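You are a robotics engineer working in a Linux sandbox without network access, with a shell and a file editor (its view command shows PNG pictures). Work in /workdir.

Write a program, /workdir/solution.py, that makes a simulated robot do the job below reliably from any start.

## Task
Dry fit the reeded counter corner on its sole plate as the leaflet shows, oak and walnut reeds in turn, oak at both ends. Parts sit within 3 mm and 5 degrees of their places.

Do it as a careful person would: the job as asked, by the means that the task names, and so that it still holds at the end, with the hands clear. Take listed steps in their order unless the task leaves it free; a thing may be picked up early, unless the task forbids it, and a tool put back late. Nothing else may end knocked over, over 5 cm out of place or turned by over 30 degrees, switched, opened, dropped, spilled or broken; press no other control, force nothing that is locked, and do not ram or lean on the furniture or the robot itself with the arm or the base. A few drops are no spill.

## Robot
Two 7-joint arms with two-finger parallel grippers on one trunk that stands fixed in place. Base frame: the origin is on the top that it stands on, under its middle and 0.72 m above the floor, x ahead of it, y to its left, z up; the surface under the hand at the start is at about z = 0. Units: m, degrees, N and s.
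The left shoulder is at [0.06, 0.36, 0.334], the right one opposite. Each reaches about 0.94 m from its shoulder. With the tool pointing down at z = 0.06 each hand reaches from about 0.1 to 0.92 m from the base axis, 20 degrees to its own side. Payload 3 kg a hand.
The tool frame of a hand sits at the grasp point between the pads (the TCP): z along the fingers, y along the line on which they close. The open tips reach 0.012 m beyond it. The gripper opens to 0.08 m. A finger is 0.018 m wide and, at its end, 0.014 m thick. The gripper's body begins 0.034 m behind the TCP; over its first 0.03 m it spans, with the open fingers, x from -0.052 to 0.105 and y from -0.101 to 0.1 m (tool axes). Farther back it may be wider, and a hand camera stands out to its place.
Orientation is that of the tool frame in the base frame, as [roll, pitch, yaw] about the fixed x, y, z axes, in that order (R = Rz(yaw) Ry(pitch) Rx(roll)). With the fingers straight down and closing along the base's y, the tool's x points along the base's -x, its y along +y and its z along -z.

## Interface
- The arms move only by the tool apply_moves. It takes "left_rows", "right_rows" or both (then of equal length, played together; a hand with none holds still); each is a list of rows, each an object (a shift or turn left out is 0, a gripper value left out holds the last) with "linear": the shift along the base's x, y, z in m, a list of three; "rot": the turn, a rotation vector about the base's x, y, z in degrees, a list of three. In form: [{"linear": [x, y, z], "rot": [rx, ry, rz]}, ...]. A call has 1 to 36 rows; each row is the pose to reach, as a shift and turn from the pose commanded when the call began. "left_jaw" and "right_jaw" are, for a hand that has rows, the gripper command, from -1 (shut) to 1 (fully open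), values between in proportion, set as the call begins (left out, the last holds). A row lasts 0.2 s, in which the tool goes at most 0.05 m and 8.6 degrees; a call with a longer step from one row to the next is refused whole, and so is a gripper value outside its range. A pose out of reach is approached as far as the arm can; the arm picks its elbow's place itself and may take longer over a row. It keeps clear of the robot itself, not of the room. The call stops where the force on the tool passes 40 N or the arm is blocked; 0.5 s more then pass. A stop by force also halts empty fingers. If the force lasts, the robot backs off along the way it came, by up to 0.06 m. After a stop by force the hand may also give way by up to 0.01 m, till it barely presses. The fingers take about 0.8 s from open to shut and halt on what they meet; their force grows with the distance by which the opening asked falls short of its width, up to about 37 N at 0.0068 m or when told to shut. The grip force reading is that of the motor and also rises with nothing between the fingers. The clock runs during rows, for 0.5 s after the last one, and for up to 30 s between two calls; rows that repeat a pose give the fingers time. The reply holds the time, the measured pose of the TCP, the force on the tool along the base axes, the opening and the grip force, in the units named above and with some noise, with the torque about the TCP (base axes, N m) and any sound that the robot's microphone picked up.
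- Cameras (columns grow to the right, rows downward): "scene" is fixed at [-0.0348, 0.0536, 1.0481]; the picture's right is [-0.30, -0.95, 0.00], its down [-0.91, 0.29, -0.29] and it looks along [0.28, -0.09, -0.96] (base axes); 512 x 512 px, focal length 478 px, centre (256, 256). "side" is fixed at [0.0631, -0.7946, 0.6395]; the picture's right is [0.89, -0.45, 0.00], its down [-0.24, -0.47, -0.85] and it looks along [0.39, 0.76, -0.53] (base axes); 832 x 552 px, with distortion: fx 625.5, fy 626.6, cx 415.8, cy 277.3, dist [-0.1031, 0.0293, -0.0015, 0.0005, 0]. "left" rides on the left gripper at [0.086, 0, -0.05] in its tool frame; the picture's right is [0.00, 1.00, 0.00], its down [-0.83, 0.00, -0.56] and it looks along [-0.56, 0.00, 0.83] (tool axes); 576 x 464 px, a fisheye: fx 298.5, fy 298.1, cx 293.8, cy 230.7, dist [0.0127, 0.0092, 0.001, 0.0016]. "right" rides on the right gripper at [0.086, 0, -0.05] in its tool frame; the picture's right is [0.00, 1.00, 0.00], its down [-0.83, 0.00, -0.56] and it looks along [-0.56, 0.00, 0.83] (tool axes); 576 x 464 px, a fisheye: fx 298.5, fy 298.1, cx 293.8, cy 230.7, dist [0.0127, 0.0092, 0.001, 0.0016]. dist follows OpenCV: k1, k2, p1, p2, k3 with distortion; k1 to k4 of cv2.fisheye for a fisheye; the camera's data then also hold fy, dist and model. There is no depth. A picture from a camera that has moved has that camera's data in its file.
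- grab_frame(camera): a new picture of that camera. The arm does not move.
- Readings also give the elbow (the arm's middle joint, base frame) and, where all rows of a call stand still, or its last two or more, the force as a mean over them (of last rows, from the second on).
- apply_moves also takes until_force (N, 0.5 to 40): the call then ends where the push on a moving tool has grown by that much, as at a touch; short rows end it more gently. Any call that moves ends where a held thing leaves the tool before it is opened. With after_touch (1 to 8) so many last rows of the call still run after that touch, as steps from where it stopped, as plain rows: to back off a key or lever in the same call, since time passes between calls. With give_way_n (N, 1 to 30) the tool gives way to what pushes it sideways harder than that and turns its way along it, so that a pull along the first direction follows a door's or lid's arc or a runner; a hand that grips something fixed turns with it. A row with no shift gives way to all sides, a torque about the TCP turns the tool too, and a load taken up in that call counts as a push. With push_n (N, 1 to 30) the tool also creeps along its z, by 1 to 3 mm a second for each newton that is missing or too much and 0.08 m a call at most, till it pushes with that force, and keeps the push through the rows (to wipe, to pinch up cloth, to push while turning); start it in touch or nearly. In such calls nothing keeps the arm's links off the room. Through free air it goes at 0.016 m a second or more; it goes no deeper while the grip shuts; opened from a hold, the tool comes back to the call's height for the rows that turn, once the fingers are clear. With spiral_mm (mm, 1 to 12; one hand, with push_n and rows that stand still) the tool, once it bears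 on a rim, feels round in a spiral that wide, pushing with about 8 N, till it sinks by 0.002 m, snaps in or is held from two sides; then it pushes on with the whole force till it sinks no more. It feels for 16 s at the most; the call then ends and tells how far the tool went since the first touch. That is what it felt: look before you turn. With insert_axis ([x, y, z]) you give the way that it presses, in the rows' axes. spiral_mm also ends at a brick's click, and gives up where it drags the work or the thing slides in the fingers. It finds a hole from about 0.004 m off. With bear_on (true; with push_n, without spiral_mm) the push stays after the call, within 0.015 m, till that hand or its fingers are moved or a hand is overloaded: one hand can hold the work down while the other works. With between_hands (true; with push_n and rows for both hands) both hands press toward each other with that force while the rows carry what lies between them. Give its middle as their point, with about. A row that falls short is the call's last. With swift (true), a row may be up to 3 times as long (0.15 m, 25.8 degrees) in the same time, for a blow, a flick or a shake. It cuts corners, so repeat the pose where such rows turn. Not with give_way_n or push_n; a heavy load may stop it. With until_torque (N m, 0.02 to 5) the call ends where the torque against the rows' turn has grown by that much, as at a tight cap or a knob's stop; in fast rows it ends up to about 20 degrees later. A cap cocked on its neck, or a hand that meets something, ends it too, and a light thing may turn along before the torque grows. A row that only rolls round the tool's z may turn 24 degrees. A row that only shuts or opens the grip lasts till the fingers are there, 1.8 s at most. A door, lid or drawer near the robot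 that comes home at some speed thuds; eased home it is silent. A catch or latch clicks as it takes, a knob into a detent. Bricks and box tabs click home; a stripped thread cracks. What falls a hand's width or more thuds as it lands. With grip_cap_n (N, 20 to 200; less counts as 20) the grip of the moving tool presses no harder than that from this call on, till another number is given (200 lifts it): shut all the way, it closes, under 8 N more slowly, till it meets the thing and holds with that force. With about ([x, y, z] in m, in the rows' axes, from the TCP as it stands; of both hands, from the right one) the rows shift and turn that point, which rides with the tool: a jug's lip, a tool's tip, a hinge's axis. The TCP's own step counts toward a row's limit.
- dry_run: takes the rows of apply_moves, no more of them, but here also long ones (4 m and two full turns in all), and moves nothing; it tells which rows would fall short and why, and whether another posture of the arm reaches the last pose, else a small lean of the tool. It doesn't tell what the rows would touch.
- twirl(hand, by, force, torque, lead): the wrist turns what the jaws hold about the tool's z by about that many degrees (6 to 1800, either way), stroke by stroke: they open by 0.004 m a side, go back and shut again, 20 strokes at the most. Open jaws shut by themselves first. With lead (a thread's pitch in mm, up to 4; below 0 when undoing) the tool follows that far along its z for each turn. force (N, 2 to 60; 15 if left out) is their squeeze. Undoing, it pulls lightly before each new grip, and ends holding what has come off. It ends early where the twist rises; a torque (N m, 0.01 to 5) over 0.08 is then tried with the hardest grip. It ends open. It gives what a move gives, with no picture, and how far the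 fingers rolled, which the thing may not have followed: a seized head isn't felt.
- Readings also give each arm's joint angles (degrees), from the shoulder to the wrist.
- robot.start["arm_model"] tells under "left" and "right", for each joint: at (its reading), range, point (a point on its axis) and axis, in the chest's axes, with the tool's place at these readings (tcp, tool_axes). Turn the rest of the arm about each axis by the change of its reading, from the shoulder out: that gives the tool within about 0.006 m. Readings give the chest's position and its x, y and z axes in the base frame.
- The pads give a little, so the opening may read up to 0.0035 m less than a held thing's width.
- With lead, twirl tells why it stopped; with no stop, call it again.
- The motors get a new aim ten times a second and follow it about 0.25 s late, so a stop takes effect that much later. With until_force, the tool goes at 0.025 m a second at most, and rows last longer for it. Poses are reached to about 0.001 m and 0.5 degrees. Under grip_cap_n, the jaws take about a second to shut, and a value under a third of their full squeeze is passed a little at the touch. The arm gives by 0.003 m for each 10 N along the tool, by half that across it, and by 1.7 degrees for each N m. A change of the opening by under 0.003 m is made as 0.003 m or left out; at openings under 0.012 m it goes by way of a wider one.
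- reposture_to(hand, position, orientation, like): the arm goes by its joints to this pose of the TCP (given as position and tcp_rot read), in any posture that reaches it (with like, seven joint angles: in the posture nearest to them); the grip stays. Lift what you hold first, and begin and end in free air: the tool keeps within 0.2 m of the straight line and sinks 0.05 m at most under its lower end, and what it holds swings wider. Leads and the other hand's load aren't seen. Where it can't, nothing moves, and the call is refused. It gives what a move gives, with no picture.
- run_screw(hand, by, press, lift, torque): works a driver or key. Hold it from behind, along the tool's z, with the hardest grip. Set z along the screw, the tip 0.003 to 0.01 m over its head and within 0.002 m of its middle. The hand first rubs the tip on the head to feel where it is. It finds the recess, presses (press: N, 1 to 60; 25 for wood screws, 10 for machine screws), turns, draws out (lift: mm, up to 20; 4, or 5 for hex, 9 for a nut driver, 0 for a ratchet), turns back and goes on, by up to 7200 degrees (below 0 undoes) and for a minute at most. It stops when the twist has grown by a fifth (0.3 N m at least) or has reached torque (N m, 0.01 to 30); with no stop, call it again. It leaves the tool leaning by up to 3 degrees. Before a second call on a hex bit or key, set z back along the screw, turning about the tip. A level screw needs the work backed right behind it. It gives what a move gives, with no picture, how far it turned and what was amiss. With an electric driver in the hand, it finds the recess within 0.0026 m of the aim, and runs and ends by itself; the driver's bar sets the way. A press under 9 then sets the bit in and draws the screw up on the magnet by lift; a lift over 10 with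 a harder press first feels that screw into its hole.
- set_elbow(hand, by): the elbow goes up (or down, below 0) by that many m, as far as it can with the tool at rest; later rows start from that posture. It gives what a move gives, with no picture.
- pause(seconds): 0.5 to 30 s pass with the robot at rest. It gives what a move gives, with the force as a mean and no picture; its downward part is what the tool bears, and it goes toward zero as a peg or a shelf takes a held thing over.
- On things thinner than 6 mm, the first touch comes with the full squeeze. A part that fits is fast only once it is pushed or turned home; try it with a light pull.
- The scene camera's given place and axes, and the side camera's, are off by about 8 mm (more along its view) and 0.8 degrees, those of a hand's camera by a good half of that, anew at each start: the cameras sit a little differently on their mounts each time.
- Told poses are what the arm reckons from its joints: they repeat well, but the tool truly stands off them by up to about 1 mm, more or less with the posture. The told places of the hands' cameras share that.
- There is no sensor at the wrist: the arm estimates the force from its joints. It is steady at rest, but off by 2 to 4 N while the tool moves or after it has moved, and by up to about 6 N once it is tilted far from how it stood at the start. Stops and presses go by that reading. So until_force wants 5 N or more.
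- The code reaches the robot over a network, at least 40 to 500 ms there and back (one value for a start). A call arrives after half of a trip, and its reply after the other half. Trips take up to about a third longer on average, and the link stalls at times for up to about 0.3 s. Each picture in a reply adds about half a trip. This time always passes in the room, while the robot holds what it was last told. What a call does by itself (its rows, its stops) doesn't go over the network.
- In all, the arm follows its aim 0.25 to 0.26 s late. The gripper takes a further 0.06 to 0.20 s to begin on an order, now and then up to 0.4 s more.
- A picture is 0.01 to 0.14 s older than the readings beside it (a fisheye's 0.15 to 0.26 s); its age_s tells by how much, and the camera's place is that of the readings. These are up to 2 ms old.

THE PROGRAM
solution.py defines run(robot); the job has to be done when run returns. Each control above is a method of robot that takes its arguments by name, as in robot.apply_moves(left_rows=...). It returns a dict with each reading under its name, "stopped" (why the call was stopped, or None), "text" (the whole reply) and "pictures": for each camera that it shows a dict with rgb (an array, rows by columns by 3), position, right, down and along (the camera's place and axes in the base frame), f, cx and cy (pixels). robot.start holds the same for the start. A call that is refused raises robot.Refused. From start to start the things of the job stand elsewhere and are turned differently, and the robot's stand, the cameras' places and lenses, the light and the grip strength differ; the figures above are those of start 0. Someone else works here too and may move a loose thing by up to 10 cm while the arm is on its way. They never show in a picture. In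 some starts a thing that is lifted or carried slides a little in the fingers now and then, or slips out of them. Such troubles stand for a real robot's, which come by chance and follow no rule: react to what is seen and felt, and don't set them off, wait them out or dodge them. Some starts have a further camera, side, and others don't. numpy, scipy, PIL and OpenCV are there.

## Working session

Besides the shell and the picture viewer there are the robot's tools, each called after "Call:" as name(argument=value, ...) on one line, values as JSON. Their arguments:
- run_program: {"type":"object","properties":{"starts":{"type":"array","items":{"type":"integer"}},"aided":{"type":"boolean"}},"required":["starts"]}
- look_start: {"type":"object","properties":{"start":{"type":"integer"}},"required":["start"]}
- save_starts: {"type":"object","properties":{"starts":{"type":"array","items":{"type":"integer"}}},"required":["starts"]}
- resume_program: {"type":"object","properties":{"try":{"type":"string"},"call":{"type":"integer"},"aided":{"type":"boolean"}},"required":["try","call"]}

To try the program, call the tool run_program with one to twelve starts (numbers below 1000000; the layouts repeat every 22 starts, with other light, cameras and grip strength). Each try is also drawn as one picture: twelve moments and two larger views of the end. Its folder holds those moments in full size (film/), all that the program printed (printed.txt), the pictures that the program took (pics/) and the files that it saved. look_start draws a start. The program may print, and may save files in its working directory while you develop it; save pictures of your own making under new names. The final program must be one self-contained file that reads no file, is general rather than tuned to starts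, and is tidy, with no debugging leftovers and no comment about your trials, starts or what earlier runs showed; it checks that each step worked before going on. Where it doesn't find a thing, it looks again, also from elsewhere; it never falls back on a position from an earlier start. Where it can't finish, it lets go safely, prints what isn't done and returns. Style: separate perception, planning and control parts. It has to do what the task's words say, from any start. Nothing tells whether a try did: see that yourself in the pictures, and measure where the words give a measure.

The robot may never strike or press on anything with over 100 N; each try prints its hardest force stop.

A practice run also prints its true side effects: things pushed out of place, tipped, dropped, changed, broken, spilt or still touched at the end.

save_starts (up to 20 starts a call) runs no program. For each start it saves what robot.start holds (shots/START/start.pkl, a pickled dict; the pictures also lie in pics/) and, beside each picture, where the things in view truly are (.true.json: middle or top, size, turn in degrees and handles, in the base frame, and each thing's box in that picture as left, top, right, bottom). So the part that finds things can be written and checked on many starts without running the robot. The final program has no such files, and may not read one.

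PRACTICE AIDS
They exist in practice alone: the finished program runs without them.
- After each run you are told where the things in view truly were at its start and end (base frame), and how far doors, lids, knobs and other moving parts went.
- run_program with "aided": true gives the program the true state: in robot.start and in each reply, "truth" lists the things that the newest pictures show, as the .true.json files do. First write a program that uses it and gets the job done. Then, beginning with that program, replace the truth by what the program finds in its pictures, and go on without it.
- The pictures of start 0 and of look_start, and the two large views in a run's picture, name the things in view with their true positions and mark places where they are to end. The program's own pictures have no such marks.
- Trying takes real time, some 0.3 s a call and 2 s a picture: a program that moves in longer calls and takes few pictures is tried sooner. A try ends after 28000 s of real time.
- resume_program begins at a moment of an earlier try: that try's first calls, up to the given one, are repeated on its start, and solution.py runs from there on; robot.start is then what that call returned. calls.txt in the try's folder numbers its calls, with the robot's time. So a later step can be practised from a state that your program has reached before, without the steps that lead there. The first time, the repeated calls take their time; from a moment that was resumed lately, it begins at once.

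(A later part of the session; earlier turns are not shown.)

```bash
cd /workdir && cat src/60_control.py
```

```text
# =============================================================================
# Control
# =============================================================================

class Mishap(Exception):
    """A step did not go as planned. `place` is where things may no longer be as they were."""

    def __init__(self, text, place=None):
        super().__init__(text)
        self.place = place


class Arm:
    """One arm with its gripper and camera. Tool poses are given in the frame that the camera's data use."""

    ROW_TIME, MOST_ROWS = 0.2, 36

    def __init__(self, robot, readings, hand):
        self.robot, self.readings, self.hand = robot, readings, hand
        self.model = ArmModel(robot.start, hand)
        self.lens = None
        self.bias = np.zeros(3)
        self.offset = EYE
        self.barred = []
        self.load = None
        self.pressing = None

    def _call(self, control, **arguments):
        self.pressing = None
        self.readings.update(control(**arguments))
        if self.load and self.opening < 5 * MM:
            lost, self.load = self.load.at(self.tool @ self.load.pose), None
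            raise Mishap(f"the {lost.shape.name} slipped out of the {self.hand} hand", lost.middle)

    def _read(self, name):
        return np.array(self.readings[f"{self.hand}_{name}"])

    @property
    def joints(self):
        return np.radians(self._read("joint angles"))

    @property
    def tool(self):
        rotation = Rotation.from_euler("xyz", self._read("tcp_rot"), degrees=True).as_matrix()
        return pose(self._read("position") + self.bias, rotation)

    @property
    def opening(self):
        return float(self._read("grip_width"))

    @property
    def force(self):
        return self._read("ft_force")

    def links(self, farthest=7):
        """Cubes about the links, for masking them out of pictures."""
        keep = self.model.ball_links <= farthest
        return Boxes.around(self.model.balls(self.joints)[keep], 0.85 * self.model.ball_radii[keep])

    @contextmanager
    def trying(self, tool):
        """Keep the planner off a tool pose if what is tried there ends in a mishap."""
        self.barred.append(tool)
        yield
        self.barred.pop()

    def swing(self, joints):
        """Go to a posture by the joints. Tells whether the robot found a way to it."""
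        tool = self.model.forward(joints)
        angles = Rotation.from_matrix(tool[:3, :3]).as_euler("xyz", degrees=True)
        try:
            self._call(self.robot.reposture_to, hand=self.hand, position=(tool[:3, 3] - self.bias).tolist(),
                       orientation=angles.tolist(), like=np.degrees(joints).tolist())
        except self.robot.Refused:
            return False
        if self.readings["stopped"] or length(self.tool[:3, 3] - tool[:3, 3]) > 15 * MM:
            raise Mishap(f"the {self.hand} arm was held up on its way")
        return self.is_at(joints)

    def is_at(self, joints):
        return np.abs(self.joints - joints).max() < 0.5 and length((self.tool - self.model.forward(joints))[:3, 3]) < 0.02

    def _rows(self, start, legs):
        """Rows along straight legs, each given as its end pose and its speed."""
        here, rows = start, []
        for end, speed in legs:
            step = difference(here, end)
            count = max(1, int(np.ceil(max(length(step[:3]) / (speed * self.ROW_TIME), length(step[3:]) / 0.1))))
            rows += [difference(start, between(here, end, (k + 1) / count)) for k in range(count)]
            here = end
        return rows

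    def glide(self, *legs, opening=None, wait=0, **options):
        """Set the jaws, wait so many rows, then move in straight lines. Tells whether the move was stopped.

        Rows count from the pose last commanded, which lies beyond the tool while it is pressing on something.
        """
        start = self.tool if self.pressing is None else self.pressing
        rows = [np.zeros(6)] * wait + self._rows(start, legs)
        rows = [rows[k] for k in np.linspace(len(rows) - 1, 0, min(len(rows), self.MOST_ROWS - 1)).astype(int)[::-1]]
        options[f"{self.hand}_rows"] = [{"linear": row[:3].tolist(), "rot": np.degrees(row[3:]).tolist()}
                                        for row in rows + rows[-1:]]
        if opening is not None:
            options[f"{self.hand}_jaw"] = float(np.clip(2 * opening / JAW_OPEN - 1, -1, 1))
        self._call(self.robot.apply_moves, **options)
        stopped, end = bool(self.readings["stopped"]), legs[-1][0] if legs else start
        if not stopped and ("until_force" in options or not legs) and 2 * MM < self.tool[2, 3] - end[2, 3] < 12 * MM:
            self.pressing = end
        return stopped

    def reach(self, *legs, slack=3 * MM, **options):
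        """Glide, and insist on getting there."""
        stopped = self.glide(*legs, **options)
        miss = difference(self.tool, legs[-1][0])
        if length(miss[:3]) > slack or length(miss[3:]) > 10 * slack:
            raise Mishap(f"the {self.hand} hand did not get where it was sent", self.tool[:3, 3] if stopped else None)

    def edge_to(self, joints):
        """Glide to the tool pose of a posture close by, unless the tool is about there."""
        tool = self.model.forward(joints)
        if length(difference(self.tool, tool)[:3]) > 15 * MM:
            self.glide((tool, 0.12))

    def set_jaws(self, opening):
        self.glide(opening=opening, wait=3 + int(abs(opening - self.opening) / JAW_OPEN * 5))

    def rise(self):
        """Go straight up till the hand and its load clear what stands on the bench."""
        carried = PALM + fingers(JAW_OPEN) + (self.load.boxes if self.load else Boxes())
        height = TRAVEL_HEIGHT - carried.placed(self.tool).lowest().min()
        if height > 8 * MM:
            self.reach((raised(self.tool, min(height, 24 * MM)), 0.06), (raised(self.tool, height), 0.15), slack=10 * MM)

    def look(self, other):
        """Let the arm come to rest and take a picture."""
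        self._call(self.robot.pause, seconds=0.5)
        picture = self.robot.grab_frame(camera=self.hand)["pictures"][self.hand]
        self.lens = self.lens or Lens(picture)
        view = View(picture, self.lens, self.opening, self.links(5) + other.links() + CAMERA_POST)
        self.bias = view.tool[:3, 3] - self._read("position")
        return view


class Rig:
    """Both arms. One works at a time while the other rests, leaning back."""

    def __init__(self, robot, room):
        self.robot, self.room = robot, room
        readings = dict(robot.start)
        self.arms = {hand: Arm(robot, readings, hand) for hand in HANDS}
        self.rng = np.random.default_rng(0)

    def other(self, arm):
        return self.arms[HANDS[arm.hand == "left"]]

    def space(self, arm, obstacles, other_resting=True):
        other = self.other(arm)
        joints = REST if other_resting else other.joints
        return Space(arm.model, arm.joints, obstacles, other.model.balls(joints), other.model.ball_radii, arm.barred)

    def swing(self, arm, joints):
        """Take an arm to a posture; close to the other arm it goes in a straight line."""
        for attempt in range(4):
            space = self.space(arm, self.room.obstacles(), other_resting=False)
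            arm.edge_to(space.backed_off(arm.joints))
            route = space.route(arm.joints, space.backed_off(joints), arm.load, self.rng, direct=attempt != 1)
            if route and all(arm.swing(posture) for posture in route):
                arm.edge_to(joints)
                return
        arm.barred.append(arm.model.forward(joints))
        raise Mishap(f"the {arm.hand} arm finds no way")

    def rest(self, arm):
        if not arm.is_at(REST):
            self.swing(arm, REST)

    def travel(self, arm, joints):
        self.rest(self.other(arm))
        self.swing(arm, joints)

    def look(self, arm):
        return arm.look(self.other(arm))


class Scout:
    """Takes the cameras round and keeps the model of the room up to date."""

    # For the left hand: the x and y to look at, the azimuth and the distance. The right hand mirrors it.
    TOUR = ((0.4, 0.51, -30, 0.55), (0.36, 0.47, -100, 0.45), (0.42, 0.47, 10, 0.45), (0.27, 0.47, 130, 0.45),
            (0.3, 0.15, -120, 0.45), (0.42, 0.15, -10, 0.45))
    # Changes of azimuth, distance and slope to fall back on where an arm can't take the view asked for.
    VARIANTS = sorted(itertools.product((0, 15, -15, 30, -30), (0, 0.06, 0.12), (26, 8, 42)),
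                      key=lambda variant: abs(variant[0]) / 20 + variant[1] / 0.05 + abs(variant[2] - 26) / 12)

    def __init__(self, rig, room):
        self.rig, self.room = rig, room
        self.tours = 0

    def _view(self, arm, target, azimuth, distance):
        """A list with a view of a spot on the bench; empty where the arm can't get one."""
        for swivel, farther, slope in self.VARIANTS:
            tool = viewpoint(np.r_[target[:2], 0.0], azimuth + swivel, distance + farther, slope)
            reach = self.rig.space(arm, self.room.obstacles()).stand(tool, arm.load)
            if reach:
                try:
                    self.rig.travel(arm, reach.joints)
                except Mishap:
                    continue
                return [self.rig.look(arm)]
        return []

    def _tour(self):
        """Views of the whole bench; each tour takes them from elsewhere than the one before."""
        views, swivel = [], (0, 45, -45)[self.tours % 3]
        self.tours += 1
        for arm, (x, y, azimuth, distance) in itertools.product(self.rig.arms.values(), self.TOUR):
            views += self._view(arm, (x, arm.model.side * y), arm.model.side * azimuth + swivel, distance)
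        return views

    def _calibrate(self, views):
        """Find the sole plate and, on it, how each camera sits. Returns the further views taken, or None."""
        plate = Search(views, []).rough_plate((0.05, 0.7, -0.6, 0.6))
        if plate is None:
            return None
        fits, more = {}, []
        for arm in reversed(self.rig.arms.values()):
            for azimuths in ((-90, -10, 70), (-130, -50, 30, 110)):
                for azimuth in azimuths:
                    more += self._view(arm, plate.middle, arm.model.side * azimuth, 0.29)
                fit = calibrate([view for view in views + more if view.lens is arm.lens], plate, Boxes())
                if fit.holds(0.8):
                    fits[arm] = fit.pose
                    break
            else:
                return None
        plate.pose = between(*fits.values(), 0.5)
        for arm, seen in fits.items():
            arm.offset = seen @ inverse(plate.pose)
        self.room.things.append(plate)
        return more

    def _recount(self, views, region):
        """Strike out the loose things that the views belie, then look for whatever is lacking."""
        room = self.room
        for thing in room.loose():
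            if is_gone(views, thing, room.others(thing)):
                room.things.remove(thing)
        for part in map(room.seated, room.next_slots()):
            if room.lacking(part.shape) and is_there(views, part, room.things):
                room.things.append(as_it_stands(views, part, room.things))
        search = Search(views, room.things)
        for awkward, shape in itertools.product((False, True), STOCK):
            if room.lacking(shape) and (shape in LOOSE or not awkward):
                for thing in search.find(shape, room.lacking(shape), region, awkward):
                    room.admit(thing)

    def survey(self):
        """Look over the whole bench."""
        views = self._tour()
        if not self.room.of(PLATE):
            more = self._calibrate(views)
            if more is None:
                return
            views += more
        self._recount(views, self.room.bench())
        self.room.surveyed = True

    def look_around(self, place):
        """Look over the part of the bench about a place."""
        arms = sorted(self.rig.arms.values(), key=lambda arm: abs(length(place[:2] - arm.model.shoulder[:2]) - 0.48))
        views = []
        for arm, azimuth in itertools.product(arms, (-110, 0, 110, 180)):
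            if len(views) < 4:
                views += self._view(arm, place, azimuth, 0.36)
        x0, x1, y0, y1 = self.room.bench()
        self._recount(views, (max(x0, place[0] - 0.25), min(x1, place[0] + 0.25),
                              max(y0, place[1] - 0.25), min(y1, place[1] + 0.25)))


class Fitter:
    """Carries out moves, and checks each stage by sight or by touch."""

    # Where to feel for a slot, in millimetres along the arc and out from it.
    NUDGES = sorted(itertools.product((0, 1.5, -1.5, 3, -3), (0, 1.5, -1.5)), key=lambda n: np.hypot(n[0], 1.4 * n[1]))

    def __init__(self, rig, room):
        self.rig, self.room = rig, room

    def _spot(self, views, thing):
        """Bring a thing's pose up to date from the view from above it and, later, the one from close by."""
        others = self.room.others(thing)
        fit = examine(views, thing, others, 6 * MM if len(views) == 1 else 3 * MM)
        if not fit.holds(0.55) or belies(views[-1], thing.at(fit.pose), others):
            self.room.things.remove(thing)
            raise Mishap(f"the {thing.shape.name} is not where it was", thing.middle)
        ends_in_sight = len(views) == 1 or thing.shape is not CAP
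        if ends_in_sight or mismatch(thing, thing.at(fit.pose)) > 3 * MM:
            thing.pose = fit.pose

    def _approach(self, arm, move):
        """Bring the jaws to just above a thing. Returns the grip's tool pose, or None if the plan no longer fits."""
        thing, grip, planned = move.thing, move.grip, move.thing.pose
        hand = (PALM + fingers(grip.opening)).placed(grip.tool)
        standoff = 12 * MM + max(fingers(0.0).placed(grip.tool).landing(thing.boxes, grip.opening / 2),
                                 hand.landing(self.room.without(thing).obstacles(), 6 * MM))
        self.rig.travel(arm, move.reach.joints)
        views = []
        for _ in range(2):
            views.append(self.rig.look(arm))
            self._spot(views, thing)
            tool = thing.pose @ inverse(planned) @ grip.tool
            change = difference(grip.tool, tool)
            if length(change[:3]) > 5 * MM or length(change[3:]) > np.radians(5):
                return None
            with arm.trying(grip.tool):
                arm.reach((raised(tool, standoff), 0.12), opening=grip.opening)
        return tool

    def fetch(self, arm, move):
        """Take a thing and lift it. Tells whether that was done; if not, the thing's pose has been corrected."""
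        tool = self._approach(arm, move)
        if tool is None:
            return False
        with arm.trying(tool):
            arm.reach((tool, 0.025), until_force=9)
            arm.set_jaws(0.0)
            self.room.things.remove(move.thing)
            least = move.thing.shape.size[1] if move.grip.rough else move.grip.width
            if not least - 4.5 * MM < arm.opening < move.grip.width + 2.5 * MM:
                arm.set_jaws(move.grip.opening)
                raise Mishap(f"the jaws missed the {move.thing.shape.name}", move.thing.middle)
            arm.load = move.grip.load
        self._lift(arm)
        return True

    def _lift(self, arm):
        """Lift the load. An arc that has caught on something and tipped in the jaws is laid down again."""
        start, load = arm.tool, arm.load
        clear = sidestep(self.room, load, start, arm.opening)
        if not np.allclose(clear, start):
            arm.glide((raised(start, 3 * MM), 0.02), (raised(clear, 3 * MM), 0.025), until_force=12)
        arm.rise()
        if load.shape in ARCS and not fit_load(self.rig.look(arm), load).holds(0.55):
            arm.barred.append(start)
            raise Mishap(f"the {load.shape.name} tipped in the hand", self.let_down(arm))

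    def drag(self, arm, move):
        """Press on a thing with the fingertips and slide it along the bench."""
        tool = self._approach(arm, move)
        if tool is None:
            return
        arm.barred.append(tool)
        arm.glide((raised(tool, 3 * MM), 0.025), (raised(tool, -3 * MM), 0.01), until_force=6)
        arm.glide((raised(arm.tool, -1.5 * MM), 0.02), (raised(move.slide @ arm.tool, -1.5 * MM), 0.025), until_force=25)
        move.thing.pose = move.slide @ move.thing.pose
        arm.rise()
        self._spot([self.rig.look(arm)], move.thing)

    def _sight_guide(self, arm, view, slot):
        """Note how far off this hand's camera shows the arc that guides a part to its slot, if it shows it."""
        guide = self.room.of(slot.guide)[0]
        sunk = [thing for thing in self.room.things if thing.slot and thing.shape in (STUD,) + REEDS and slot.guide is RIB]
        offset = guide_offset(view, guide, boxes_of(self.room.others(guide, *sunk)) + arm.load.boxes.placed(view.tool))
        if offset is not None:
            arm.offset = offset

    def _aim(self, arm, goal):
        """Look at the load and at its goal from close above. Returns the goal's pose as this camera sees it."""
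        entry = goal.slot.entry if goal.slot else 20 * MM
        above = raised(goal.pose @ inverse(arm.load.pose), entry + 20 * MM)
        arm.reach((above, 0.12))
        if goal.slot and goal.shape in ARCS:
            arm.glide((pose(-0.12 * goal.pose[:3, 0]) @ above, 0.12))
        view = self.rig.look(arm)
        fit = fit_load(view, arm.load)
        if fit.holds(0.55):
            arm.load = arm.load.at(fit.pose)
        elif goal.slot:
            raise Mishap(f"the {goal.shape.name} can't be made out in the hand")
        if not goal.slot:
            return goal.pose
        self._sight_guide(arm, view, goal.slot)
        return arm.offset @ goal.pose

    def _short(self, arm, placing, tool):
        """How far above a tool pose the hand has to stop."""
        return shortfall(tool, arm.load, arm.opening, placing.opening, 1 * MM, self.room.obstacles())

    def _insert(self, arm, placing, target):
        """Feel for the load's slot and push it in. Tells whether it went in as far as the hand can follow."""
        slot, hold = placing.goal.slot, inverse(arm.load.pose)
        short = self._short(arm, placing, placing.goal.pose @ hold)
        if short > slot.drop + 2 * MM:
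            raise Mishap(f"the {slot.shape.name} sits badly in the hand")
        end = max(short, -1.5 * MM)
        begun = max(end, slot.entry - 7 * MM)

        def push(tool, height, speed, force):
            arm.glide((raised(tool, height), speed), until_force=force)
            return arm.tool[2, 3] - tool[2, 3] < max(height, 0.0) + 2.5 * MM

        arm.reach((raised(target @ hold, slot.entry + 14 * MM), 0.08))
        for along, out in self.NUDGES:
            tool = nudged(self.room, placing.goal.at(target), along * MM, out * MM) @ hold
            arm.glide((raised(arm.tool, max(0.0, tool[2, 3] + slot.entry + 4 * MM - arm.tool[2, 3])), 0.03),
                      (raised(tool, slot.entry + 4 * MM), 0.025))
            if push(tool, begun, 0.01, 8 if slot.shape in ARCS else 13):
                if push(tool, end, 0.025, 14):
                    return True
                break
        arm.glide((raised(tool, slot.entry + 20 * MM), 0.04))
        return False

    def _set_down(self, arm, placing, target):
        """Lower the load till it stands on the bench, or the hand can go no deeper."""
        tool = target @ inverse(arm.load.pose)
        end = max(self._short(arm, placing, tool), -3 * MM)
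        arm.glide((raised(tool, 30 * MM), 0.025), (raised(tool, 4 * MM), 0.025), (raised(tool, end), 0.008), until_force=7)
        return True

    def _sink(self, arm, opening):
        """Feel whether a reed that was let go has sunk home; if not, take its tip and feel for the hole below."""
        low = arm.tool
        for nudge in (0, 2, -2, 3.5, -3.5, 0):
            arm.glide((raised(low, 6 * MM), 0.03))
            arm.set_jaws(0.0)
            if arm.opening < 5 * MM:
                return True
            aside = pose(nudge * MM * cross(low[:3, 1], UP)) @ low
            arm.glide((raised(aside, 7 * MM), 0.02), (aside, 0.01), until_force=12)
            arm.set_jaws(opening)
        return False

    def deliver(self, arm, placing):
        """Bring the load to its goal and let go. Tells whether that was done; if not, the load has shifted."""
        goal, planned = placing.goal, arm.load.pose
        self.rig.travel(arm, placing.reach.joints)
        for _ in range(3):
            target = self._aim(arm, goal)
            if length(difference(planned, arm.load.pose)[3:]) > np.radians(7):
                return False
            if (self._insert if goal.slot else self._set_down)(arm, placing, target):
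                break
        else:
            raise Mishap(f"the {goal.shape.name} does not go in", goal.middle)
        load, opening = arm.load, self._let_go(arm, placing.opening)
        felt = goal.slot and goal.shape in REEDS
        if felt and not self._sink(arm, opening):
            raise Mishap(f"the {goal.shape.name} does not sink home", goal.middle)
        self.room.things.append(goal)
        arm.rise()
        if not felt:
            self._check(arm, goal, load)
        return True

    def _let_go(self, arm, least):
        """Open the jaws as wide as there is room for, so that nothing clings to a pad. Returns the opening."""
        def squeeze(opening):
            return fingers(opening).placed(arm.tool).landing(self.room.obstacles(), 4 * MM)

        wider = (min(JAW_OPEN, arm.opening + gap * MM) for gap in (40, 30, 20))
        opening = first(opening for opening in wider if squeeze(opening) <= max(0.0, squeeze(least))) or least
        arm.load = None
        arm.set_jaws(opening)
        return opening

    def _check(self, arm, part, load):
        """See that a part is where it was put; if not, feel whether it has come up between the jaws."""
        view, others = self.rig.look(arm), self.room.others(part)
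        if part.slot:
            done = is_seated(view, replace(part, pose=arm.offset @ part.pose), boxes_of(others))
        else:
            fit = examine([view], part, others, 6 * MM)
            part.pose, done = fit.pose, fit.holds(0.55)
        if not done:
            self.room.things.remove(part)
            arm.set_jaws(0.0)
            if arm.opening > 5 * MM:
                arm.load = load
                raise Mishap(f"the {part.shape.name} clung to the {arm.hand} hand")
            raise Mishap(f"the {part.shape.name} does not seem to sit right", part.middle)

    def let_down(self, arm):
        """For want of a plan, lower the load where it is till it touches, and let go. Returns the place."""
        lowest = (hand_with(arm.load).placed(arm.tool)).lowest().min()
        low = raised(arm.tool, -lowest)
        for force in (7, 12, 12) if arm.load.shape in ARCS else (7,):
            arm.glide((low, 0.025), until_force=force)
        self._let_go(arm, min(JAW_OPEN, arm.opening + 12 * MM))
        arm.rise()
        return arm.tool[:3, 3]
```

```bash
cd /workdir && cat src/70_job.py src/50_transfer.py
```

```text
# =============================================================================
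# The job
# =============================================================================

class Job:
    """Works through the leaflet's steps and picks up again after mishaps."""

    # The effort, in steps, that may be spent on one part, and what a survey counts for.
    PATIENCE, SURVEY_EFFORT = 40, 6

    def __init__(self, robot):
        self.robot, self.room = robot, Room()
        self.rig = Rig(robot, self.room)
        self.scout, self.fitter = Scout(self.rig, self.room), Fitter(self.rig, self.room)
        self.planner = Planner(self.room, lambda hand, obstacles: self.rig.space(self.rig.arms[hand], obstacles))
        self.arm = self.rig.arms["left"]
        self.effort = self.detours = self.setbacks = self.written_off = 0
        self.doubt = None

    def _forgive(self):
        """Let the hands try again where they have failed."""
        for arm in self.rig.arms.values():
            arm.barred.clear()

    def _survey(self):
        """Look over the bench; parts that this brings no trace of are not sought again before they are due."""
        missing = self.room.missing()
        self.effort += self.SURVEY_EFFORT
        self._forgive()
        self.scout.survey()
        if self.room.surveyed and self.room.missing() >= missing:
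            self.written_off = self.room.missing()

    def _deliver(self, placing):
        if self.fitter.deliver(self.arm, placing):
            self.detours, self.setbacks = self.detours + 1, 0

    def _unload(self, to_slot):
        """Find a place for a load whose plan has failed."""
        arm = self.arm
        placing = self.setbacks < 6 and self.planner.placing(arm.hand, arm.load, arm.opening, to_slot)
        if placing:
            self._deliver(placing)
        else:
            self.doubt, self.setbacks = self.fitter.let_down(arm), 0

    def _carry_out(self, move):
        self.arm = self.rig.arms[move.hand]
        if move.placing is None:
            self.detours += 1
            self.fitter.drag(self.arm, move)
        elif self.fitter.fetch(self.arm, move):
            self.setbacks = 0
            self._deliver(move.placing)

    def _step(self):
        """Do what is most pressing."""
        self.arm.rise()
        if self.arm.load:
            self._unload(to_slot=self.setbacks < 2)
        elif self.doubt is not None:
            place, self.doubt = self.doubt, None
            self.scout.look_around(place)
        else:
            move = self.room.missing() <= self.written_off and self.planner.next_move(self.arm.hand, self.detours)
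            if move:
                self._carry_out(move)
            else:
                self._survey()

    def _attempt(self, action, *arguments):
        """Do something; after a mishap, note where to look again."""
        try:
            action(*arguments)
        except (Mishap, self.robot.Refused) as mishap:
            print(f"Setback: {mishap}.")
            self.setbacks += 1
            if getattr(mishap, "place", None) is not None:
                self.doubt = mishap.place

    def work(self):
        for arm in self.rig.arms.values():
            self._attempt(arm.glide, (raised(arm.tool, max(0.0, 0.38 - arm.tool[2, 3])), 0.2))
        fewest = len(SLOTS)
        while self.room.open_slots() and self.effort < self.PATIENCE:
            self.effort += 1
            self._attempt(self._step)
            if len(self.room.open_slots()) < fewest:
                fewest, self.effort, self.detours = len(self.room.open_slots()), 0, 0
                self.written_off = min(self.written_off, self.room.missing())
                self._forgive()

    def withdraw(self):
        """Set down what is still held and take the hands clear."""
        for _ in range(8):
            self._attempt(self.arm.rise)
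            if self.arm.load:
                self._attempt(self._unload, False)
        for arm in self.rig.arms.values():
            self._attempt(self.rig.rest, arm)

    def report(self):
        undone = [slot.shape.name for slot in self.room.open_slots()]
        print("Not fitted: " + ", ".join(undone) + "." if undone else "The corner is dry fitted.")


def run(robot):
    job = Job(robot)
    try:
        job.work()
    finally:
        job.withdraw()
        job.report()
# =============================================================================
# Planning: grips and goals
# =============================================================================

# How far from its end a bar is held, in millimetres, each with its cost.
UPRIGHT_DEPTHS = {STUD: ((22, 0), (14, 0.8), (2, 3)), DOWEL: ((6, 0), (0, 1)),
                  **dict.fromkeys(REEDS, ((12, 0), (2, 1.5)))}
LYING_DEPTHS = {STUD: ((28, 0), (40, 0.7), (51, 1.5), (5, 4), (70, 4)), DOWEL: ((5, 0), (9, 1), (14, 2)),
                **dict.fromkeys(REEDS, ((12, 0), (25, 0.7), (40, 1.5), (55, 2.5), (80, 4)))}
# Ways to come down with open jaws, the roomiest first: the gap to the thing, the berth to others, the cost.
APPROACHES = ((10 * MM, 6 * MM, 0.0), (6 * MM, 4 * MM, 0.6), (4 * MM, 2 * MM, 1.8), (2.5 * MM, 0.7 * MM, 4.5))
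PAD_HALF_WIDTH = 9 * MM


@dataclass
class Grip:
    """Where the tool takes a thing. `load` is the thing in the tool's frame, its z toward the end that is to be up.

    A `rough` grip is only good for moving the thing to where there is more room.
    """
    tool: np.ndarray
    load: Thing
    width: float
    opening: float = 0.0
    cost: float = 0.0
    rough: bool = False


def pad_reach(degrees):
    """How far the pads stand out from the TCP along a direction that is so many degrees off the fingers'."""
    return FINGER_TIP * abs(np.cos(np.radians(degrees))) + PAD_HALF_WIDTH * abs(np.sin(np.radians(degrees)))


def arc_grips(thing):
    for angle, spin, lean in itertools.product(range(-35, 36, 5), (0, 180), (0, 15, -15, 30, -30)):
        spot = on_arc((ARC_INNER + ARC_OUTER) / 2, angle, 3.5 * MM + pad_reach(lean))
        tool = spot @ turn("z", spin) @ turn("y", lean) @ TOOL_DOWN
        yield Grip(thing.pose @ tool, thing.at(inverse(tool)), ARC_OUTER - ARC_INNER,
                   cost=(angle / 14) ** 2 + abs(lean) / 8 + 2.0 * (tool[2, 0] < -0.1))


def bar_holds(thing, breadth):
    """Offset, depth, lean and cost of the holds on a bar that is so broad across the jaws."""
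    if thing.lying:
        for (depth, cost), lean in itertools.product(LYING_DEPTHS[thing.shape], range(-90, 91, 15)):
            offset = np.sign(lean) * max(0.0, pad_reach(90 - lean) + 2.2 * MM - breadth / 2)
            yield offset, depth * MM, lean, cost + abs(lean) / 45
    else:
        offsets = (0, 3, -3, 5, -5) if thing.shape is DOWEL else (0,)
        for (depth, cost), lean, offset in itertools.product(UPRIGHT_DEPTHS[thing.shape], range(-45, 46, 15), offsets):
            yield offset * MM, depth * MM, lean, cost + abs(lean) / 8 + offset ** 2 / 7


def bar_grips(thing):
    shape = thing.shape
    for frame in (thing.pose, thing.pose @ turn("x", 180)):
        level = np.degrees(np.arctan2(frame[2, 1], frame[2, 0]))
        spins = (0, 90, 180, 270) if not shape.round else (level, level + 180) if thing.lying else range(0, 360, 15)
        for spin in spins if frame[2, 2] > -0.7 else ():
            sideways = not shape.round and spin % 180 > 0
            breadth, width = shape.size[1::-1] if sideways else shape.size[:2]
            for offset, depth, lean, cost in bar_holds(thing, breadth):
                hold = shift(offset, 0, shape.size[2] / 2 - depth) @ turn("y", lean) @ TOOL_DOWN
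                tool = frame @ turn("z", spin) @ hold
                by_tenon = sideways and depth < 8 * MM
                if by_tenon and depth + pad_reach(lean) > TENON_LENGTH - 1.5 * MM:
                    continue
                if tool[2, 2] < -0.65 and abs(tool[2, 1]) < 0.6:
                    yield Grip(tool, thing.at(inverse(hold) @ turn("z", 90 * sideways)),
                               TENON_WIDTH if by_tenon else width, cost=cost + 1.5 * (sideways and not thing.lying))


def pinches(thing):
    """Rough grips on a lying dowel, endwise or aslant."""
    flat = pose(thing.middle) @ turn("z", heading(thing.pose, 2))
    for spin, lean in itertools.product(range(0, 360, 15), (0, 15, -15, 25, -25, 45)):
        along, across = np.abs([np.sin(np.radians(spin)), np.cos(np.radians(spin))])
        if along > 0.1:
            tool = raised(flat, pad_reach(lean) + 2.2 * MM - DOWEL_WIDTH / 2) @ turn("z", spin) @ turn("y", lean) @ TOOL_DOWN
            load = thing.at(inverse(tool) @ flat @ turn("y", 90))
            yield Grip(tool, load, along * DOWEL_LENGTH + across * DOWEL_WIDTH, cost=4 + 2 * across + abs(lean) / 15, rough=True)


def all_grips(thing):
    if thing.shape in ARCS:
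        return list(arc_grips(thing))
    return list(bar_grips(thing)) + list(pinches(thing) if thing.shape is DOWEL and thing.lying else ())


def shortfall(tool, load, width, opening, berth, obstacles):
    """How far above a tool pose the hand has to stop, with its jaws on the load as well as open."""
    own = load.boxes.placed(tool)
    return 0.8 * MM + max(PALM.placed(tool).landing(obstacles + own, berth + 3 * MM) + 3 * MM,
                          (fingers(width) + fingers(opening)).placed(tool).landing(obstacles, berth),
                          fingers(opening).placed(tool).landing(own.grown(-0.5 * MM), 0.0))


def hand_with(load):
    return PALM + fingers(JAW_OPEN) + load.boxes


def rise_for(tool, load):
    """How far the tool has to go up for the hand and its load to clear what stands on the bench."""
    return max(30 * MM, TRAVEL_HEIGHT - hand_with(load).placed(tool).lowest().min())


def is_covered(room, thing):
    """Whether something is in the way of lifting a thing straight up."""
    bored = ARCS + (RACK,) if thing.shape in BARS and lean_of(thing.pose) < 10 else ()
    above = [other for other in room.others(thing) if other.shape not in bored and not other.slot]
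    return thing.boxes.grown(-3 * MM).landing(boxes_of(above), 0.0) > 4 * MM


def clear_grips(room, thing, limit):
    """The grips on a thing that the hand has room for and that cost less than a limit, the best first."""
    obstacles = room.without(thing).obstacles()
    grips = [] if is_covered(room, thing) else all_grips(thing)
    queue = sorted((grip.cost, k, 0) for k, grip in enumerate(grips))
    while queue and queue[0][0] < limit:
        cost, k, level = heapq.heappop(queue)
        grip, (gap, berth, _) = grips[k], APPROACHES[level]
        opening = min(JAW_OPEN, grip.width + 2 * gap)
        if shortfall(grip.tool, grip.load, grip.width, opening, berth, obstacles) <= 0:
            yield replace(grip, opening=opening, cost=cost)
        elif level + 1 < len(APPROACHES):
            heapq.heappush(queue, (grip.cost + APPROACHES[level + 1][2], k, level + 1))


def slot_goals(room, load):
    """For each open slot of a load that nothing loose lies over, the part in it in each of its equal turns."""
    shape, clutter = load.shape, boxes_of(room.loose())
    turns = (0,) if shape in ARCS else range(0, 360, 30 if shape.round else 180)
    for slot in room.next_slots():
        part = room.seated(slot)
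        if slot.shape is shape and part.boxes.landing(clutter, 2 * MM) <= 0:
            yield [Thing(shape, part.pose @ turn("z", a), slot) for a in turns]


def bench_goals(room, load, lying=False, avoid=Boxes()):
    """For each of the roomiest spots of the bench, the load set down there in many turns.
    An arc may also be laid on an empty rack."""
    shape, (_, far, right, left) = load.shape, room.bench(0.16)
    obstacles = room.obstacles() + boxes_of(room.seated(slot) for slot in SLOTS) + avoid
    spots = lattice(np.arange(0.2, far, 0.02), np.arange(right, left, 0.02), [0.02])
    low, high = (obstacles.distances(spots + z * UP).min(1) for z in (0.0, 0.04))
    ranges = length(spots[:, None, :2] - SHOULDERS)
    merit = (np.minimum(low, 0.12 if shape in ARCS else 0.07) + np.minimum(high, 0.12)
             - 0.7 * np.abs(ranges - ranges.clip(0.3, 0.8)).sum(1) - 0.06 * length(spots - room.plate.middle))
    attitudes = [shift(-STUD_RADIUS) if shape in ARCS else EYE]
    if lying:
        roll = 0 if shape.round or abs(load.pose[1, 1]) > 0.7 else 90
        attitudes = [turn("y", side) @ turn("z", roll) for side in (90, -90)]
    chosen = []
    for spot in spots[np.argsort(-merit)[:300]]:
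        if len(chosen) < 8 and all(length(spot - other) > 0.05 for other in chosen):
            chosen.append(spot)
            goals = [Thing(shape, pose(spot) @ turn("z", a) @ b) for a in range(0, 360, 30) for b in attitudes]
            goals = [goal.at(raised(goal.pose, -goal.boxes.lowest().min())) for goal in goals]
            yield [goal for goal in goals if goal.boxes.landing(obstacles, 22 * MM) < 1 * MM]
    for rack in room.of(RACK) if shape in ARCS else ():
        goals = [Thing(shape, rack.pose @ turn("z", a) @ shift(-STUD_RADIUS, 0, RACK_HEIGHT)) for a in (90, -90)]
        yield [goal for goal in goals if goal.boxes.landing(obstacles, 15 * MM) < 1 * MM]


def nudged(room, part, along, out):
    """A seated part's pose, moved along the sole plate's arc and out from its centre."""
    centre = room.plate.pose
    outward = unit((part.middle - centre[:3, 3]) * (1, 1, 0))
    return pose(out * outward) @ centre @ turn("z", np.degrees(along / STUD_RADIUS)) @ inverse(centre) @ part.pose


def sidestep(room, load, tool, width):
    """The nearest tool pose, on the same level, from which a load can rise past the robot's trunk."""
    obstacles, middle = room.obstacles(), pose(tool[:3, 3])
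    options = sorted(itertools.product(np.arange(0, 0.08, 0.008), range(0, 360, 20), (0, 8, -8, 16, -16)),
                     key=lambda option: option[0] + abs(option[2]) / 500)
    for distance, bearing, angle in options:
        end = middle @ turn("z", bearing) @ shift(distance) @ turn("z", angle - bearing) @ inverse(middle) @ tool
        if load.boxes.placed(end).landing(TRUNK, 1 * MM) < 5 * MM:
            way = [between(tool, end, share) for share in (0.25, 0.5, 0.75, 1.0)]
            if not distance + abs(angle) or (load.boxes + PALM + fingers(width)).placed(way).gap(obstacles) > -1 * MM:
                return end
    return tool


def plain_grip(thing):
    """The most upright grip at a thing's middle."""
    return min(all_grips(thing), key=lambda grip: lean_of(grip.tool) + length(grip.tool[:3, 3] - thing.middle) / MM)


def slides(room, thing, plain):
    """Level ways that bring a thing past the others to where its plain grip has room: ample room first,
    then just enough, then enough once other loose things are out of the way."""
    obstacles, (near, far, right, left) = room.without(thing).obstacles(), room.bench(0.1)
    rolls = thing.shape in BARS and thing.boxes.corners()[..., 2].max() > 0.9 * thing.shape.size[0]
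    bearings = (0, 180) if rolls else range(0, 360, 20)
    turns = (0,) if rolls or thing.shape in ARCS else (0, 30, -30, 60, -60)
    middle = pose(thing.middle) @ turn("z", heading(thing.pose, 2 * (thing.shape in BARS)))
    options = sorted(itertools.product(np.arange(0.03, 0.22, 0.02), bearings, turns),
                     key=lambda option: option[0] + abs(option[2]) / 1500)
    needs = ((12 * MM, JAW_OPEN, obstacles), (6 * MM, plain.width + 12 * MM, obstacles),
             (8 * MM, JAW_OPEN, room.without(*room.loose()).obstacles()))
    for (berth, opening, around), (distance, bearing, angle) in itertools.product(needs, options):
        end = middle @ turn("z", bearing) @ shift(distance) @ turn("z", angle - bearing)
        if (near < end[0, 3] < far and right < end[1, 3] < left
                and shortfall(end @ inverse(middle) @ plain.tool, plain.load, plain.width, opening, berth, around) <= 0):
            way = np.array([between(middle, end, share) @ inverse(middle) for share in np.linspace(0, 1, 9)])
            if thing.boxes.grown(-2 * MM).placed(way[1:]).gap(obstacles) > 0:
                yield way


def presses(thing):
    """Grips that only press on the top of a thing, the fingertips spread along it."""
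    spread = 40 * MM if thing.shape in (STUD,) + REEDS else 0.0
    top = np.r_[thing.middle[:2], thing.boxes.corners()[..., 2].max()]
    across = heading(thing.pose, 2) + 90 if thing.shape in BARS else heading(thing.pose)
    for lean, spin in itertools.product((0, 15, -15, 30, -30), (0, 180) if spread else (0, 180, 90, 270)):
        tool = pose(top + pad_reach(lean) * UP) @ turn("z", across + spin) @ turn("y", lean) @ TOOL_DOWN
        tool = pose(-FINGER_TIP * tool[:3, 2] * (1, 1, 0)) @ tool
        yield Grip(tool, thing.at(inverse(tool) @ thing.pose), spread, spread)


# =============================================================================
# Planning: the next move
# =============================================================================

# Limits to the cost of a move.
EASY, AWKWARD, LAST_RESORT = 4.5, 7.0, 15.0


@dataclass
class Placing:
    """How a load is set down. `goal` is the thing as it is to end up."""
    goal: Thing
    opening: float
    reach: Reach
    cost: float


@dataclass
class Move:
    """A thing is taken and carried to its placing, or else pressed and slid along by the motion `slide`."""
    thing: Thing
    grip: Grip
    hand: str
    reach: Reach
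    placing: Placing = None
    slide: np.ndarray = None


class Planner:
    """Chooses which part to move next, by which hand and grip, and where to."""

    def __init__(self, room, space_for):
        self.room, self.space_for = room, space_for
        self.hands = HANDS
        self.within_reach = set()

    def _placing(self, space, room, load, width, goal_sets, limit):
        """The best way to set a load down, within the first set of goals that offers an easy one."""
        best = None
        for goals in goal_sets(room, load):
            options = []
            for goal in goals:
                tool, drop = goal.pose @ inverse(load.pose), goal.slot.drop if goal.slot else 0.0
                for gap, berth, cost in APPROACHES[1:3] if tool[2, 2] < 0.1 else ():
                    opening = min(JAW_OPEN, width + 2 * gap)
                    short = max(0.0, shortfall(tool, load, width, opening, berth, space.obstacles))
                    if short <= drop:
                        options.append((cost - 0.6 + short / (drop + MM), raised(tool, short), goal, opening))
                        break
            for cost, tool, goal, opening in sorted(options, key=lambda option: option[0]):
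                if best and best.cost < cost + 0.1:
                    break
                reach = space.descent(tool, rise_for(tool, load), limit)
                if reach and (not best or cost + reach.cost < best.cost):
                    best = Placing(goal, opening, reach, cost + reach.cost)
            if best and best.cost < 1.5:
                break
        return best

    def _transfer(self, room, thing, goal_sets, limit):
        """The best move that carries a thing to one of the goals for less than a limit."""
        rest = room.without(thing)
        spaces = {hand: self.space_for(hand, rest.obstacles()) for hand in self.hands}
        best, placings = None, {}
        for grip in clear_grips(room, thing, limit):
            if grip.rough and goal_sets is slot_goals:
                continue
            for rank, (hand, space) in enumerate(spaces.items()):
                key, cost = (hand, grip.load.pose.round(4).tobytes()), grip.cost + 0.3 * rank
                if placings.get(key, True) is None or cost + (placings[key].cost if key in placings else 0) >= limit:
                    continue
                reach = space.descent(grip.tool, rise_for(grip.tool, grip.load), limit)
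                if reach and key not in placings:
                    placings[key] = self._placing(space, rest, grip.load, grip.width, goal_sets, limit)
                if reach and placings[key] and cost + reach.cost + placings[key].cost < limit:
                    best = Move(thing, grip, hand, reach, placings[key])
                    limit = cost + reach.cost + placings[key].cost - 0.2
            if grip.cost >= limit:
                break
        return best

    def _to_bench(self, thing, limit, avoid=Boxes()):
        """A move that sets a thing down somewhere else, upright if that can be done."""
        def elsewhere(lying, room, load):
            for goals in bench_goals(room, load, lying, avoid):
                yield [goal for goal in goals if mismatch(goal, thing) > 30 * MM]

        return first(self._transfer(self.room, thing, partial(elsewhere, lying), limit)
                     for lying in sorted({False, thing.lying}))

    def _drag(self, thing, limit):
        """A move that slides a thing, lying flat on the bench, out to where it can be taken."""
        flat = lean_of(thing.pose) > 80 if thing.shape in BARS else lean_of(thing.pose) < 5
        if not flat or is_covered(self.room, thing) or thing.boxes.lowest().min() > 5 * MM:
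            return None
        obstacles = self.room.without(thing).obstacles()
        spaces = {hand: self.space_for(hand, obstacles) for hand in self.hands}
        plain = plain_grip(thing)
        ways = (way for way in slides(self.room, thing, plain) if any(
            space.descent(way[-1] @ plain.tool @ turn("z", spin), 0.15, 3.0) for space in spaces.values() for spin in (0, 180)))
        for way in itertools.islice(ways, 30):
            for grip, (hand, space) in itertools.product(presses(thing), spaces.items()):
                tools, rise = way @ grip.tool, rise_for(grip.tool, grip.load)
                if (PALM.placed(tools).landing(obstacles, 7 * MM) < -6 * MM
                        and fingers(grip.opening).placed(tools).landing(obstacles, 2 * MM) < -3 * MM):
                    reach, end = space.descent(tools[0], rise, limit), space.descent(tools[-1], rise, limit)
                    if reach and end and np.abs(reach.joints - end.joints).max() < 1.5:
                        return Move(thing, grip, hand, reach, slide=way[-1])
        return None

    def _unblock(self, thing, limit):
        """A move that takes another loose thing out of a thing's way."""
        others = [other for other in self.room.loose() if other is not thing]
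        bare = self.room.without(*others)
        move = self._transfer(bare, thing, slot_goals, limit) or self._transfer(bare, thing, bench_goals, limit)
        if not move:
            return None
        load, goal = move.grip.load, move.placing.goal
        swept = hand_with(load).placed([move.grip.tool] + [goal.pose @ inverse(load.pose)] * bool(goal.slot))
        blockers = [other for other in others if swept.landing(other.boxes, 6 * MM) > 2 * MM]
        return first(self._to_bench(other, limit, swept) or self._drag(other, limit) for other in blockers)

    def _will_be_shut_in(self, thing):
        """Whether the growing corner will leave too little room to take a thing that lies close to it."""
        gap = thing.boxes.gap(self.room.plate.boxes, 0.15)
        if gap >= 0.15 or thing in self.within_reach:
            return False
        later = self.room.when_due(thing.shape)
        spaces = [self.space_for(hand, later.without(thing).obstacles()) for hand in self.hands]
        if gap > 8 * MM and any(space.descent(grip.tool, rise_for(grip.tool, grip.load), 3.0)
                                for grip in clear_grips(later, thing, 2.5) for space in spaces):
            self.within_reach.add(thing)
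        return thing not in self.within_reach

    def _remedy(self, thing, limit, detours):
        """A move that makes a thing easier to take; each detour in a row tries another kind first."""
        remedies = [self._to_bench, self._unblock] + [self._drag] * (limit >= LAST_RESORT)
        return first(remedy(thing, limit) for remedy in (remedies[::-1] if detours % 3 == 2 else remedies))

    def _moves(self, detours):
        """Moves, or None for each that can't be made, in the order of their merit."""
        room = self.room
        loose = sorted(room.loose(), key=lambda thing: thing.boxes.gap(room.plate.boxes, 0.6) - thing.lying)
        due = [thing for thing in loose if thing.shape is room.next_slots()[0].shape]
        urgent = list(filter(self._will_be_shut_in, loose)) if detours < 8 else []
        for things in [[thing] for thing in urgent if thing not in due] + [[t for t in urgent if t in due], due]:
            for limit in (EASY + detours / 2, AWKWARD + detours / 2, LAST_RESORT):
                for thing in filter(due.__contains__, things):
                    yield self._transfer(room, thing, slot_goals, limit)
                for thing in things:
                    yield self._remedy(thing, limit, detours)

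    def next_move(self, busy, detours):
        """The next move, or None. `busy` is the hand at work; after detours, more awkward moves will do."""
        self.hands = sorted(HANDS, key=lambda hand: hand != busy)
        move = first(self._moves(detours))
        if move and move.placing:
            self.within_reach.add(move.placing.goal)
        return move

    def placing(self, hand, load, width, to_slot):
        """How to set down what a hand holds, as it holds it: in its slot if that is asked for, else on the bench."""
        space = self.space_for(hand, self.room.obstacles())
        choices = [slot_goals] * to_slot + [bench_goals] + [partial(bench_goals, lying=True)] * (load.shape in BARS)
        return first(self._placing(space, self.room, load, width, goal_sets, limit)
                     for goal_sets in choices for limit in (EASY, LAST_RESORT))
```

```bash
cd /workdir && sleep 420; cat o1.txt o2.txt
```

```text
008_start12: PARK cap:l 11.9/0.0/0.0 lean15 6s[ 0.37 -0.3   0.04] | PARK dowe:l 0.0/0.0/0.0[ 0.44 -0.08  0.01] | stud:l 1.3/0.0/0.0 lean30 | stud:r 1.3/0.0/0.9 lean29 | top :r 2.0/0.0/0.6 | oak :l 0.0/0.9/0.5 | STUCK dowel93s
008_start11: PARK top :r 4.6/0.0/0.0[0.3  0.31 0.01] | PARK dowe:r 0.0/0.1/0.0[ 0.58 -0.19  0.01] | stud:r 1.7/0.3/0.0 lean15 | oak :l 0.0/0.0/1.6 | dowe:l 2.5/0.0/0.5 lean15 | 10s
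007_start19: PARK stud:l 2.7/0.0/0.0[0.2  0.01 0.02] | PARK waln:l 0.0/0.0/0.0[0.3  0.05 0.05] | stud:l 7.8/0.0/0.0 | PARK waln:l 0.0/0.0/0.0[ 0.4  -0.07  0.05] | PARK stud:l 1.7/0.0/3.3 lean14 8s[0.2  0.01 0.05] | DRAG stud:r 0.0/1.6/0.0 lean14[ 0.44 -0.62  0.01] | PARK stud:r 1.0/0.0/0.0 lean45[0.2  0.01 0.05] | top :r 0.5/0.0/1.3 | cap:r 3.9/1.5/0.0 lean29 | 31s
008_start18: PARK dowe:l 0.6/0.0/0.0[0.4  0.08 0.01] | DRAG cap:l 0.0/0.0/0.0 8s[ 0.27 -0.31  0.01] | stud:l 3.8/0.0/0.0 | 16s
008_start14: DRAG stud:r 0.0/0.0/0.0 6s[ 0.46 -0.22  0.01] | PARK stud:r 2.0/0.0/0.0 4s[ 0.2  -0.03  0.05] | top :r 0.5/0.0/1.3 | dowe:l 1.9/0.0/0.5 lean14 | dowe:l 1.9/0.0/0.5 lean15 | cap:r 3.9/0.6/0.0 lean29 | 21s
007_start1: stud:r 1.5/0.0/0.0 | PARK stud:l 5.3/0.0/0.1 lean29[0.4  0.18 0.05] | PARK top :l 2.0/1.2/0.0 lean14[ 0.39 -0.08  0.04] | oak :l 0.0/0.8/1.6 | oak :l 1.9/0.0/1.7 lean15 | PARK oak :l 0.0/0.0/0.0 4s[0.4  0.18 0.05] | PARK oak :l 0.0/0.0/0.0[0.4  0.18 0.05] | waln:r 1.9/0.0/0.5 lean14 | waln:r 1.9/0.0/0.5 lean14 | waln:l 1.9/0.0/0.9 lean15 | PARK waln:l 0.0/0.0/0.0[0.4  0.18 0.05] | dowe:r 1.6/0.0/0.0 | dowe:r 8.1/0.0/0.3 31s | cap:r 1.9/0.5/0.0 | 58s
```

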